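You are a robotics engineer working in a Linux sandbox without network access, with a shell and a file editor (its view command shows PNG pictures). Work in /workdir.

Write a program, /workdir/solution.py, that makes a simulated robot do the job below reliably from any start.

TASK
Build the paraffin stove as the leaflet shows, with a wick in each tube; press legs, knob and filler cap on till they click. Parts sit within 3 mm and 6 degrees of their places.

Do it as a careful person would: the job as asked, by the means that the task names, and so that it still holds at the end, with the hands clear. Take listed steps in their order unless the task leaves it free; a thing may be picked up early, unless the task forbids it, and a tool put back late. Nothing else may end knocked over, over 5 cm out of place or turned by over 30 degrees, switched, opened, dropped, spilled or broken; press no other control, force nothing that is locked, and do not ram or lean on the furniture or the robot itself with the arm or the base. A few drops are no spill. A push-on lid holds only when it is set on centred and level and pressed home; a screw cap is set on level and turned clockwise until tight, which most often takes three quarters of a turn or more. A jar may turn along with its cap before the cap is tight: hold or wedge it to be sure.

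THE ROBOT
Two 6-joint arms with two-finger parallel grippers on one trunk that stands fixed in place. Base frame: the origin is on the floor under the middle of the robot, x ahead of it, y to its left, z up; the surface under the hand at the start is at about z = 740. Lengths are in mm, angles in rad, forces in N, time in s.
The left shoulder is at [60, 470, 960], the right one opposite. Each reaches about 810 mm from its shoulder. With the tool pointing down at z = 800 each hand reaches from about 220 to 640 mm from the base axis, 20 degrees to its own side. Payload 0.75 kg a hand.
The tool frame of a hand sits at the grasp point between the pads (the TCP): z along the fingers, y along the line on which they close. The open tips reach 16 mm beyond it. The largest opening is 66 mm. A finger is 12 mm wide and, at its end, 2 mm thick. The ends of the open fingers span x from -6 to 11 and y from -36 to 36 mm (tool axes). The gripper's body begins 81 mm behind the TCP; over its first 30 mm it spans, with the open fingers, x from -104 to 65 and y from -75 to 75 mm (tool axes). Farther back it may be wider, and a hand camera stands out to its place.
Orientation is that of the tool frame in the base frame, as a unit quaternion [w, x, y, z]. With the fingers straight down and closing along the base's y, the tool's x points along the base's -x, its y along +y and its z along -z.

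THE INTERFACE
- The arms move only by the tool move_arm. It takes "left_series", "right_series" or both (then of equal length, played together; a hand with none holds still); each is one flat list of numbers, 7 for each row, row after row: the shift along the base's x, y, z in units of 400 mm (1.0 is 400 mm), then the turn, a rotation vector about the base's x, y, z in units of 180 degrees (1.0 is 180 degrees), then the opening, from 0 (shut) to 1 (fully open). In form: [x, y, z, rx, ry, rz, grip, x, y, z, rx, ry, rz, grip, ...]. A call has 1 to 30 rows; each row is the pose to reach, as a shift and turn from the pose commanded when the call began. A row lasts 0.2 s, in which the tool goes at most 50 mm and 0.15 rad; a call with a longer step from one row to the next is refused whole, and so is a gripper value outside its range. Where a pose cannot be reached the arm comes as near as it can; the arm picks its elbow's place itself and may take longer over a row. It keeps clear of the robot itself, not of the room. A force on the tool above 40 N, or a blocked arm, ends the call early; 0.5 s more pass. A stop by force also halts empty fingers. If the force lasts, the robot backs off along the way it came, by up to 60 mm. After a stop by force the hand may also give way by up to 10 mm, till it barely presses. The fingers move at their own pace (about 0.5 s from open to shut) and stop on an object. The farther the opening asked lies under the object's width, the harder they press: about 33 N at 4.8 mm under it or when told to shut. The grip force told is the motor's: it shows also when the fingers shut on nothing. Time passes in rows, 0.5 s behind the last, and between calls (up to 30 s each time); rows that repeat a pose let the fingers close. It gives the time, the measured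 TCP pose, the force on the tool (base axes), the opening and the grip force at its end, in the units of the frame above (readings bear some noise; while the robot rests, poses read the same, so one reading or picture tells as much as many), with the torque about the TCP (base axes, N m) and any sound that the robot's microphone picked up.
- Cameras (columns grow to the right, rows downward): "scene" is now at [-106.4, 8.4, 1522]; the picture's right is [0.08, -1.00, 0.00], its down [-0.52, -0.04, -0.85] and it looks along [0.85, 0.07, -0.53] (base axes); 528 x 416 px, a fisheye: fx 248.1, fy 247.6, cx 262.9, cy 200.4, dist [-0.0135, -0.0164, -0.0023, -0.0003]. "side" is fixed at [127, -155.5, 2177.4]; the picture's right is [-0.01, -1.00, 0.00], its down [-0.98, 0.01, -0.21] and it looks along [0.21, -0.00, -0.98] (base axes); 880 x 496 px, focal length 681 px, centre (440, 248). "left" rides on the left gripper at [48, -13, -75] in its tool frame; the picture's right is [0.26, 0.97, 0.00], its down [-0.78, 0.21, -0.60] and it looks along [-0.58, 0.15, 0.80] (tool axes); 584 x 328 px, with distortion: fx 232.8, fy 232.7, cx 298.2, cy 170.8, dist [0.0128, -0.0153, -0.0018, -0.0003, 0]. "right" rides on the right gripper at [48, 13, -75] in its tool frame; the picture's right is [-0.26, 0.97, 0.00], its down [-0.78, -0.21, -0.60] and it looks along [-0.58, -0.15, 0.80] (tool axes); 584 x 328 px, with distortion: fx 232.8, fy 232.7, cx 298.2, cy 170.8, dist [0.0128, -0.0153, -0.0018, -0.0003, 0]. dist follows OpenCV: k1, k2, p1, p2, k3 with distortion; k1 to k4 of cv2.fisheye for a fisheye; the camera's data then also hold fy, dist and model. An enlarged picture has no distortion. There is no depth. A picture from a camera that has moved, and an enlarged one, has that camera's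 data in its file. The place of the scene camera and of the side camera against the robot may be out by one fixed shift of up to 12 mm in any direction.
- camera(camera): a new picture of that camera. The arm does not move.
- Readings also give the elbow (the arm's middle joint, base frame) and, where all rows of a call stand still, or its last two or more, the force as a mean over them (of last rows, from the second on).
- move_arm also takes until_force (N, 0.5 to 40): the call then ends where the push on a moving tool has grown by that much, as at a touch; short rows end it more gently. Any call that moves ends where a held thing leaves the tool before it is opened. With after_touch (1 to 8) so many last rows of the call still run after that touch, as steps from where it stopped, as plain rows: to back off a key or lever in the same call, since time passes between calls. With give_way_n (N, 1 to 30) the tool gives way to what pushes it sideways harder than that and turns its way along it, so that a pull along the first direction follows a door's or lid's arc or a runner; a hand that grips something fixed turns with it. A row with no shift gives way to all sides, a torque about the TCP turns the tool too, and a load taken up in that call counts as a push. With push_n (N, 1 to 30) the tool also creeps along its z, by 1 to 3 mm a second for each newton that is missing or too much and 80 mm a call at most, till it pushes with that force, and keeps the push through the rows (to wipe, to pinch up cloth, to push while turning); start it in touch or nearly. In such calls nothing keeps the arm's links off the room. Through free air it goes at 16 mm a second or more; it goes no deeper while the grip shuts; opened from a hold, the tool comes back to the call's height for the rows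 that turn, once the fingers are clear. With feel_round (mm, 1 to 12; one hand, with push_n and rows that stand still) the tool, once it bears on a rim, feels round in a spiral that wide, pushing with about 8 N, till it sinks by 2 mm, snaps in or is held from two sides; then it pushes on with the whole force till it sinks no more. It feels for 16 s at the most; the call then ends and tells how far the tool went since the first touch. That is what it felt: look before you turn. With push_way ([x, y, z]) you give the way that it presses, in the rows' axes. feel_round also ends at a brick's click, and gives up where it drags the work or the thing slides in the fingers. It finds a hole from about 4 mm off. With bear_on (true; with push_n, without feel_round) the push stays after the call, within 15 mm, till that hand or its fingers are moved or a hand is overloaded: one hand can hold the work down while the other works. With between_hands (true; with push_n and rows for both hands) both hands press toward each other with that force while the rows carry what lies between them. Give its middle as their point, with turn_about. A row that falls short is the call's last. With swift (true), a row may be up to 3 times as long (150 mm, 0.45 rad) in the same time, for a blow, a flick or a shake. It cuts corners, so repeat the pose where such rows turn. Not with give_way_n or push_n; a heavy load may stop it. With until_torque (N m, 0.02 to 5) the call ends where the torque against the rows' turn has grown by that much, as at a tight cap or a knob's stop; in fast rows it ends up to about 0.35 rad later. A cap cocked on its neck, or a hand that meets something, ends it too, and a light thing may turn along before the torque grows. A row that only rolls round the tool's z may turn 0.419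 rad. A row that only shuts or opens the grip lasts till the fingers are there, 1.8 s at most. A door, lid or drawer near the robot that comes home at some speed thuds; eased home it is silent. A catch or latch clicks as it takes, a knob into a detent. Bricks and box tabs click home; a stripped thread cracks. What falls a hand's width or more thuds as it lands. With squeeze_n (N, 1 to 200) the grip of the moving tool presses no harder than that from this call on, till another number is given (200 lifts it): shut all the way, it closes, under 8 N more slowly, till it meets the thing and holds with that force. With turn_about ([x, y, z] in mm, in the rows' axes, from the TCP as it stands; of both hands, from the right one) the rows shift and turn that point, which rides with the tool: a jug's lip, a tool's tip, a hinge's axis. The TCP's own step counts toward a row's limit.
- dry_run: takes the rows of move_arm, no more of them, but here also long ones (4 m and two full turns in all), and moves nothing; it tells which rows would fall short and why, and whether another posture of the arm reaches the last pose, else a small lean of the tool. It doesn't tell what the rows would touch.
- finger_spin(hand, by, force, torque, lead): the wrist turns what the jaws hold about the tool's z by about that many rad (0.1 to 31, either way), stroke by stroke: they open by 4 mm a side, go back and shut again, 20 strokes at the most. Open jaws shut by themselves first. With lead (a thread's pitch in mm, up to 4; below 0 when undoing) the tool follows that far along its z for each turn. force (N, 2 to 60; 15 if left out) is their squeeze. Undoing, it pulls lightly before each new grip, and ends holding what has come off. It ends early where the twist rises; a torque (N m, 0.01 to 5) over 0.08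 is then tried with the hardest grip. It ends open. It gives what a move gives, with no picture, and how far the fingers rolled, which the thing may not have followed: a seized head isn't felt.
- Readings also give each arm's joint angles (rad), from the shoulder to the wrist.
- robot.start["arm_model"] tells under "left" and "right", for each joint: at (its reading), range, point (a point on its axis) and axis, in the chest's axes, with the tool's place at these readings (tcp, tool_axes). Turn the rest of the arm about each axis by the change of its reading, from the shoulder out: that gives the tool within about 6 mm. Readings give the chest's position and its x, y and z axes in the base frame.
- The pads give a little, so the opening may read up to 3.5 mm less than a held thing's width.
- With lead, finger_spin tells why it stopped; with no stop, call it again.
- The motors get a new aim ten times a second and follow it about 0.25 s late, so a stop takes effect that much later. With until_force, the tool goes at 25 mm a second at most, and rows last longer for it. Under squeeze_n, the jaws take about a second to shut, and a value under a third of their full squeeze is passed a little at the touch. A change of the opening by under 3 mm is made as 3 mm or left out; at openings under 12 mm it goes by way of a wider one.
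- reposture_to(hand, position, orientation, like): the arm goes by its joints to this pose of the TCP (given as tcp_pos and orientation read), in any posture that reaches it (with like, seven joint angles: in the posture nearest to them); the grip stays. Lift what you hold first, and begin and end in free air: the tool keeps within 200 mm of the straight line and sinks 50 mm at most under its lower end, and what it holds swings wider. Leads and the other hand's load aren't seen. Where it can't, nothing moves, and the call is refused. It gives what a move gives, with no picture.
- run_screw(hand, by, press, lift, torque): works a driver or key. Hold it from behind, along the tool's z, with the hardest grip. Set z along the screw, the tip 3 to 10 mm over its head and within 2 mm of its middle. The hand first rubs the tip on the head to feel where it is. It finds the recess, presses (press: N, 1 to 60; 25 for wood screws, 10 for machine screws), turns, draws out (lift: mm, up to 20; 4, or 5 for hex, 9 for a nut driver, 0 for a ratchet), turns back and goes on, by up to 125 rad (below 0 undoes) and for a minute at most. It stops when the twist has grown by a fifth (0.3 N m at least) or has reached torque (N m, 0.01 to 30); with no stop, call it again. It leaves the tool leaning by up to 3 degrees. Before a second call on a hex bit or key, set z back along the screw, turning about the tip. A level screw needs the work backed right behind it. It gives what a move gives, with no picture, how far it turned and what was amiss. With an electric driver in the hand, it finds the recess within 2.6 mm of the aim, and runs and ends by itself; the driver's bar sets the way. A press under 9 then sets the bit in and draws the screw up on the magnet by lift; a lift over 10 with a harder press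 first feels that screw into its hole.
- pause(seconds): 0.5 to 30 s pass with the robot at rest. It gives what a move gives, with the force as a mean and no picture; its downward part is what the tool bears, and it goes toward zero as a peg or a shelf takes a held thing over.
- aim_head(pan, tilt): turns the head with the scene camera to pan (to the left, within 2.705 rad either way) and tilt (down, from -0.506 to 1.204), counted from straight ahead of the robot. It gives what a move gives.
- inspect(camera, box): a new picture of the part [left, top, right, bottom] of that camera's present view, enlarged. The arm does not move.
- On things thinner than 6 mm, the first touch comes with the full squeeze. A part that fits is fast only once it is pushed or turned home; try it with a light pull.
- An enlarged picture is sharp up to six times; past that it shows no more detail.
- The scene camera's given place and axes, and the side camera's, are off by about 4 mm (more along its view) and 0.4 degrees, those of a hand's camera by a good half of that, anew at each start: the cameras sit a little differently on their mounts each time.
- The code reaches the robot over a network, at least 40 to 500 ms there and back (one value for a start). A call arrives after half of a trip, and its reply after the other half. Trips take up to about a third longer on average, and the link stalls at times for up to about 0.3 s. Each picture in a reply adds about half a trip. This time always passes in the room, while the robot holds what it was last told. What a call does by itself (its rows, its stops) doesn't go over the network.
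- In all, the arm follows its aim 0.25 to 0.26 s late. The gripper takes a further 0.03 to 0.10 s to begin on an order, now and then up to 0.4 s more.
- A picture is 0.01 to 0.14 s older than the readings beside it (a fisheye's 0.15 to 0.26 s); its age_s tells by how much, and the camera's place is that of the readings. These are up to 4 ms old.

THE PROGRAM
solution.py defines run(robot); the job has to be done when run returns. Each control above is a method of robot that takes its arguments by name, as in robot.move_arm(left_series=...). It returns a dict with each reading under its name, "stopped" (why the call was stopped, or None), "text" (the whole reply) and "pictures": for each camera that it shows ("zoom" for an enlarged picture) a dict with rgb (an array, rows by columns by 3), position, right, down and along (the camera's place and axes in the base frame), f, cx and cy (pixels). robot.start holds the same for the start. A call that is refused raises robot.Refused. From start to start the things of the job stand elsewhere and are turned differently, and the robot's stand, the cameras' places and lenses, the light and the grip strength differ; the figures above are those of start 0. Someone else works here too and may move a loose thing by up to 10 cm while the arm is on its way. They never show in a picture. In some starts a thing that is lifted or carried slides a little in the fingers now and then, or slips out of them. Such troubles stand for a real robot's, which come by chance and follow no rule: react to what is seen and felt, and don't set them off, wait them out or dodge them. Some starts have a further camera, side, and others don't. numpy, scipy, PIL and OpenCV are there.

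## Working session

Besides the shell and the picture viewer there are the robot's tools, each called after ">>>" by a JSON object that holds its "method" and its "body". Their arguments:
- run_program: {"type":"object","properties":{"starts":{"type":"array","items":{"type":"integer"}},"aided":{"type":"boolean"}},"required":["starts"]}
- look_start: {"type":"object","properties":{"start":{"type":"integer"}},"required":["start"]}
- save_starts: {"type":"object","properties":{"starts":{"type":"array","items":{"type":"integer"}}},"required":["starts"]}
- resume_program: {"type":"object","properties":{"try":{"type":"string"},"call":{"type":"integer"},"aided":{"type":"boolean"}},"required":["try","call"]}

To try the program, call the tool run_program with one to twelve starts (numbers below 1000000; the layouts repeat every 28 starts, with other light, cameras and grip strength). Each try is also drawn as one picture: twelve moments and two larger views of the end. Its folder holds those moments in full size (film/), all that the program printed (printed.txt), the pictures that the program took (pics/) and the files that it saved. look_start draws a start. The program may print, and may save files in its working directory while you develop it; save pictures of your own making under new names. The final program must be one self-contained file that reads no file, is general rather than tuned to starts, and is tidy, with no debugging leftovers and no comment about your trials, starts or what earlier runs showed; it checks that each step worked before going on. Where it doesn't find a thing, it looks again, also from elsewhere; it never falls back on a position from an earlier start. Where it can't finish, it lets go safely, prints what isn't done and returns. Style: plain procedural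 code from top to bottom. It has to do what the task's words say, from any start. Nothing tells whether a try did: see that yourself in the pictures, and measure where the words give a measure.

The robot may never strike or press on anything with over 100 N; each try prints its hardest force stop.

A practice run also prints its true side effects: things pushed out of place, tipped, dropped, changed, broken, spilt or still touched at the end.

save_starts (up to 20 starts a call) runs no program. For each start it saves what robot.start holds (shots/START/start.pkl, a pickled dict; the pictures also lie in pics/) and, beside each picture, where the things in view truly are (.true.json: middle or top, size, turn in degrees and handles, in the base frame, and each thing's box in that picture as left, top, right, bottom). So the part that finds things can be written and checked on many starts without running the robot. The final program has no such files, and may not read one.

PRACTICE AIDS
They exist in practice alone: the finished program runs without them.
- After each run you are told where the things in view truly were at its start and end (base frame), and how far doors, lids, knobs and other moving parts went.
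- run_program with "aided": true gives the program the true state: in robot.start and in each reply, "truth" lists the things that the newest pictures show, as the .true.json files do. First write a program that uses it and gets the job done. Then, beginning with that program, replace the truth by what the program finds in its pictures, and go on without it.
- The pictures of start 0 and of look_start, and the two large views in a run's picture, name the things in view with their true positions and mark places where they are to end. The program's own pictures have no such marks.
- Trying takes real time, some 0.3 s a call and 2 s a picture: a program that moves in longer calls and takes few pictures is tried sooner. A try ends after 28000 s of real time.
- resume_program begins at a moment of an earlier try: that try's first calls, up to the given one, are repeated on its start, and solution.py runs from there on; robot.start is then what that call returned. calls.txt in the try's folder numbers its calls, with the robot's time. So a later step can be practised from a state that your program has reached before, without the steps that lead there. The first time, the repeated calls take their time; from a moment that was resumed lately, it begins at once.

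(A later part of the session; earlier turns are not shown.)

View /tmp/ends.png

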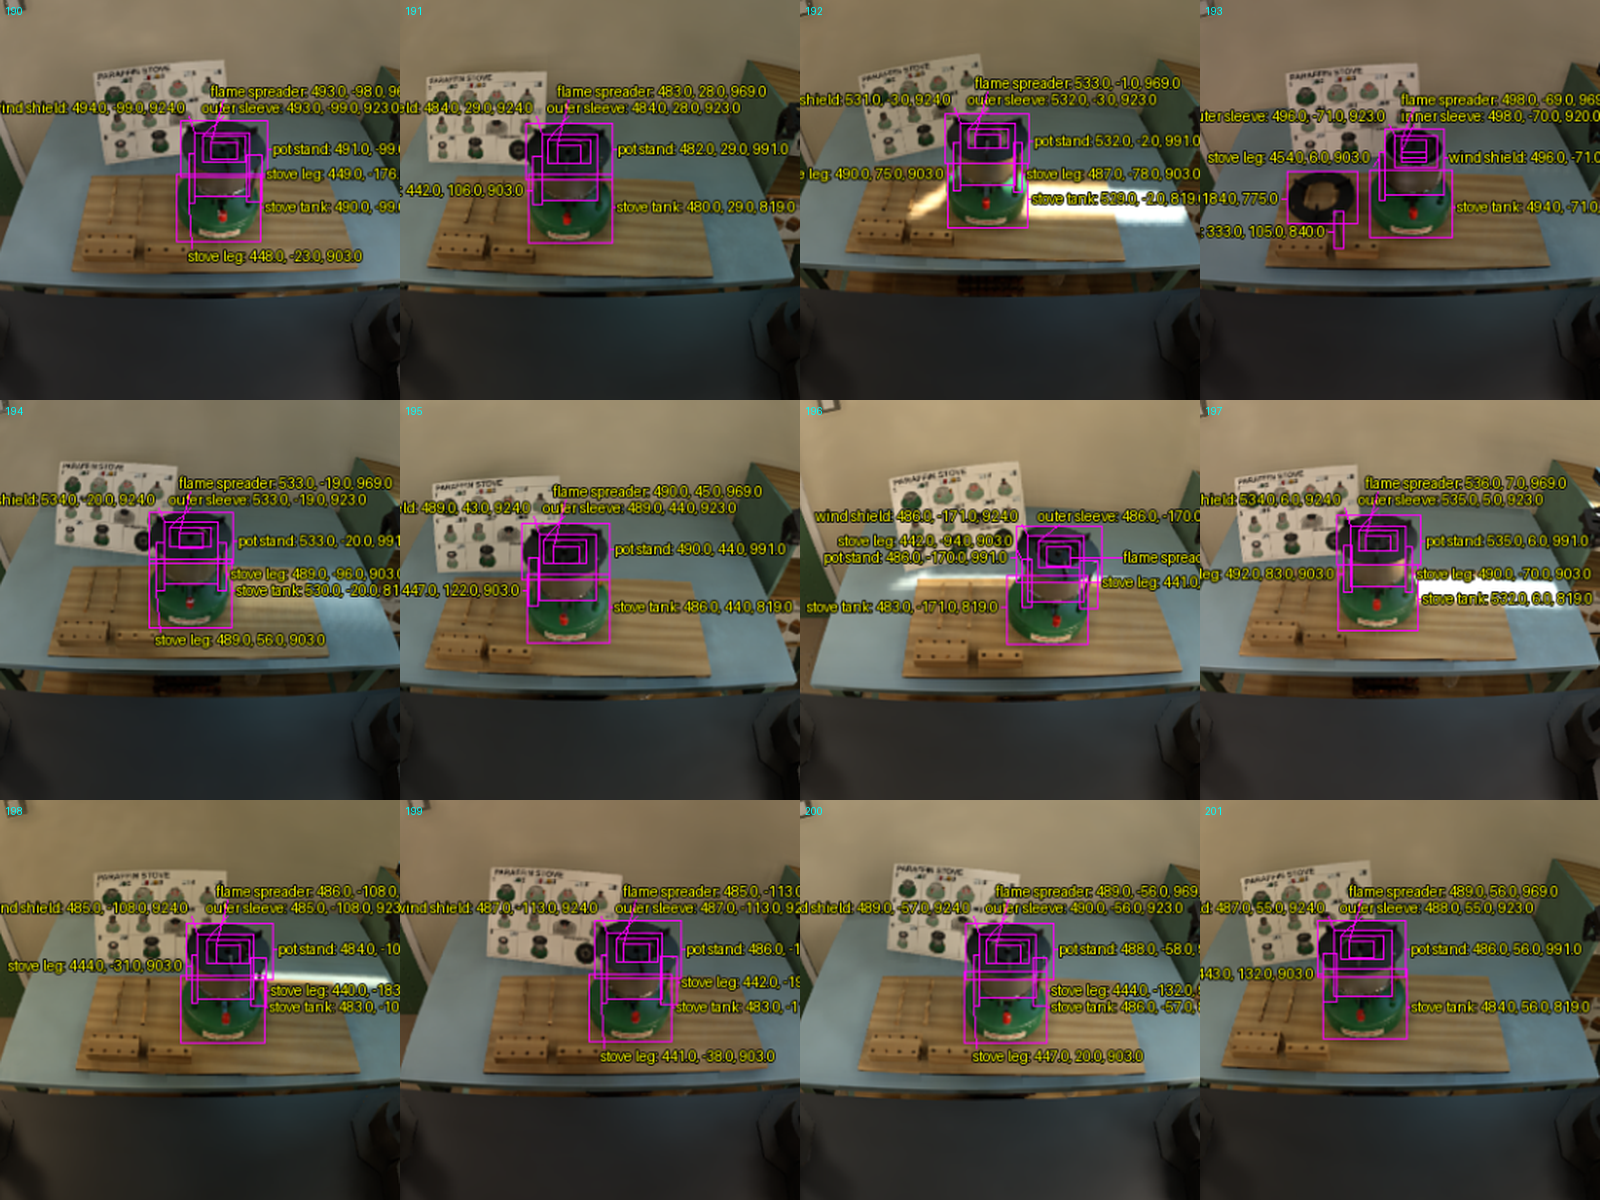

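View /workdir/runs/043_start193/film.png

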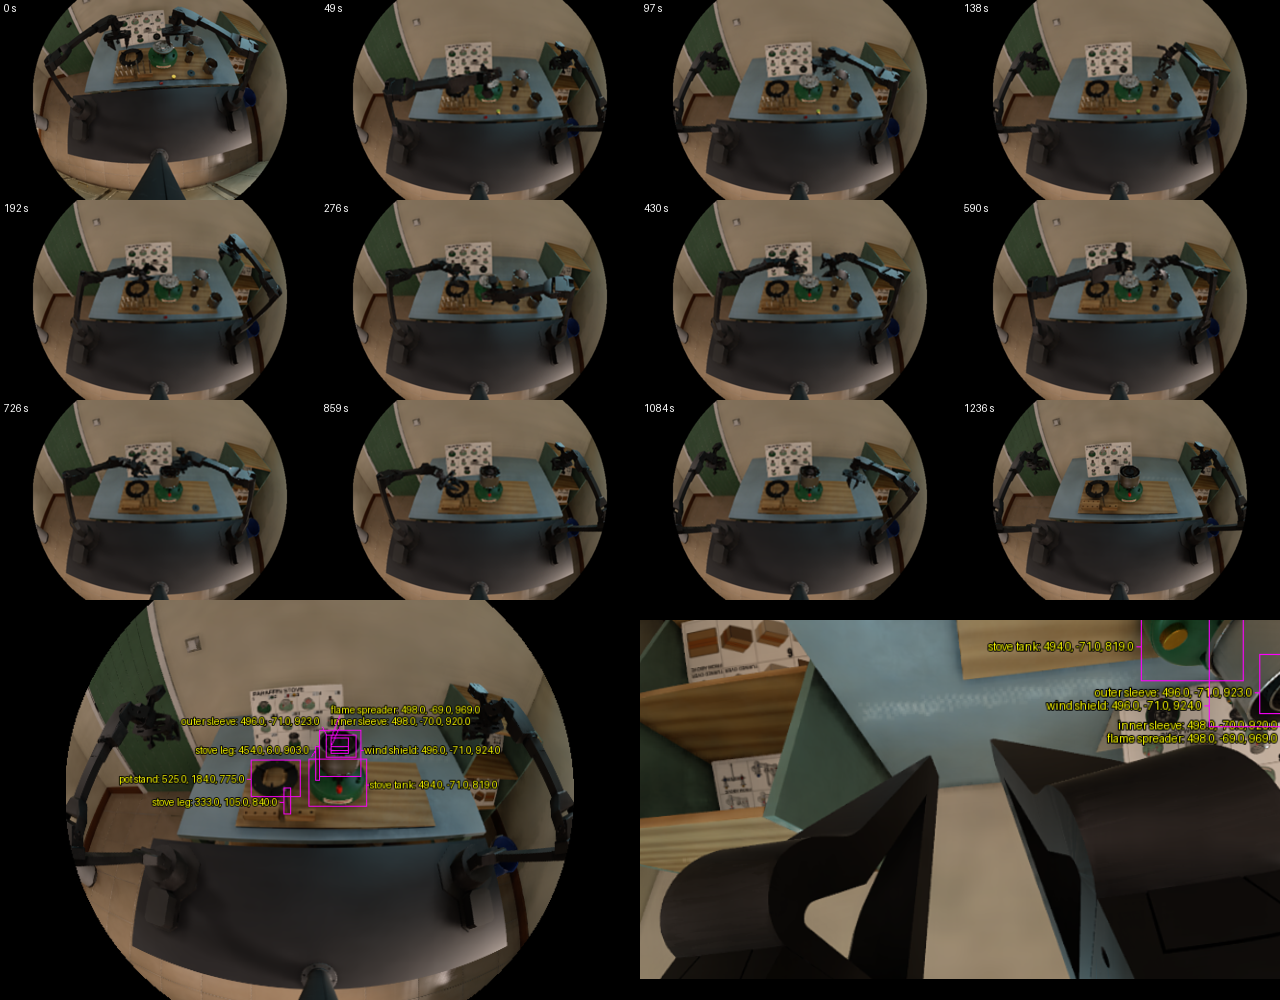

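```bash
cd /workdir && cmp solution.py sol_clean_043.py && echo same && python3 -m py_compile solution.py && echo compiles && wc solution.py && grep -nE "open\(|truth|pickle|imwrite|\.save\(|np\.load|imread|DEBUG|dbg" solution.py | head -20; grep -nE "^import|^from|^def run" solution.py; ls runs | tail -14
```

```text
same
compiles
  2268  14850 109182 solution.py
6:import cv2
7:import numpy as np
8:from scipy.optimize import least_squares
9:from scipy.spatial.transform import Rotation
2257:def run(robot):
041_start140
042_start140
043_start190
043_start191
043_start192
043_start193
043_start194
043_start195
043_start196
043_start197
043_start198
043_start199
043_start200
043_start201
```

```bash
cd /workdir && for d in runs/043_start*; do echo "== $d"; grep -viE "^\s*$" $d/printed.txt | tail -12; done
```

```text
== runs/043_start190
the stove is built
== runs/043_start191
the stove is built
== runs/043_start192
trying again: the flame spreader is no longer where it was
the stove is built
== runs/043_start193
trying again: the leg lies otherwise than it seemed
trying again: the leg is no longer where it was
trying again: the leg is no longer where it was
trying again: the leg is no longer where it was
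trying again: the leg lies otherwise than it seemed
trying again: the leg is no longer where it was
trying again: the leg is no longer where it was
trying again: the leg is no longer where it was
trying again: the leg is no longer where it was
trying again: the leg is no longer where it was
trying again: the leg is no longer where it was
stopped: the leg could not be fitted; not fitted: leg, pot stand
== runs/043_start194
trying again: the pot stand has slipped out of the fingers
the stove is built
== runs/043_start195
trying again: the knob lies otherwise than it seemed
trying again: the knob lies otherwise than it seemed
the stove is built
== runs/043_start196
trying again: the fingers missed the wick
the stove is built
== runs/043_start197
the stove is built
== runs/043_start198
the stove is built
== runs/043_start199
the stove is built
== runs/043_start200
trying again: the pot stand lies otherwise than it seemed
the stove is built
== runs/043_start201
trying again: the knob is no longer where it was
the stove is built
```

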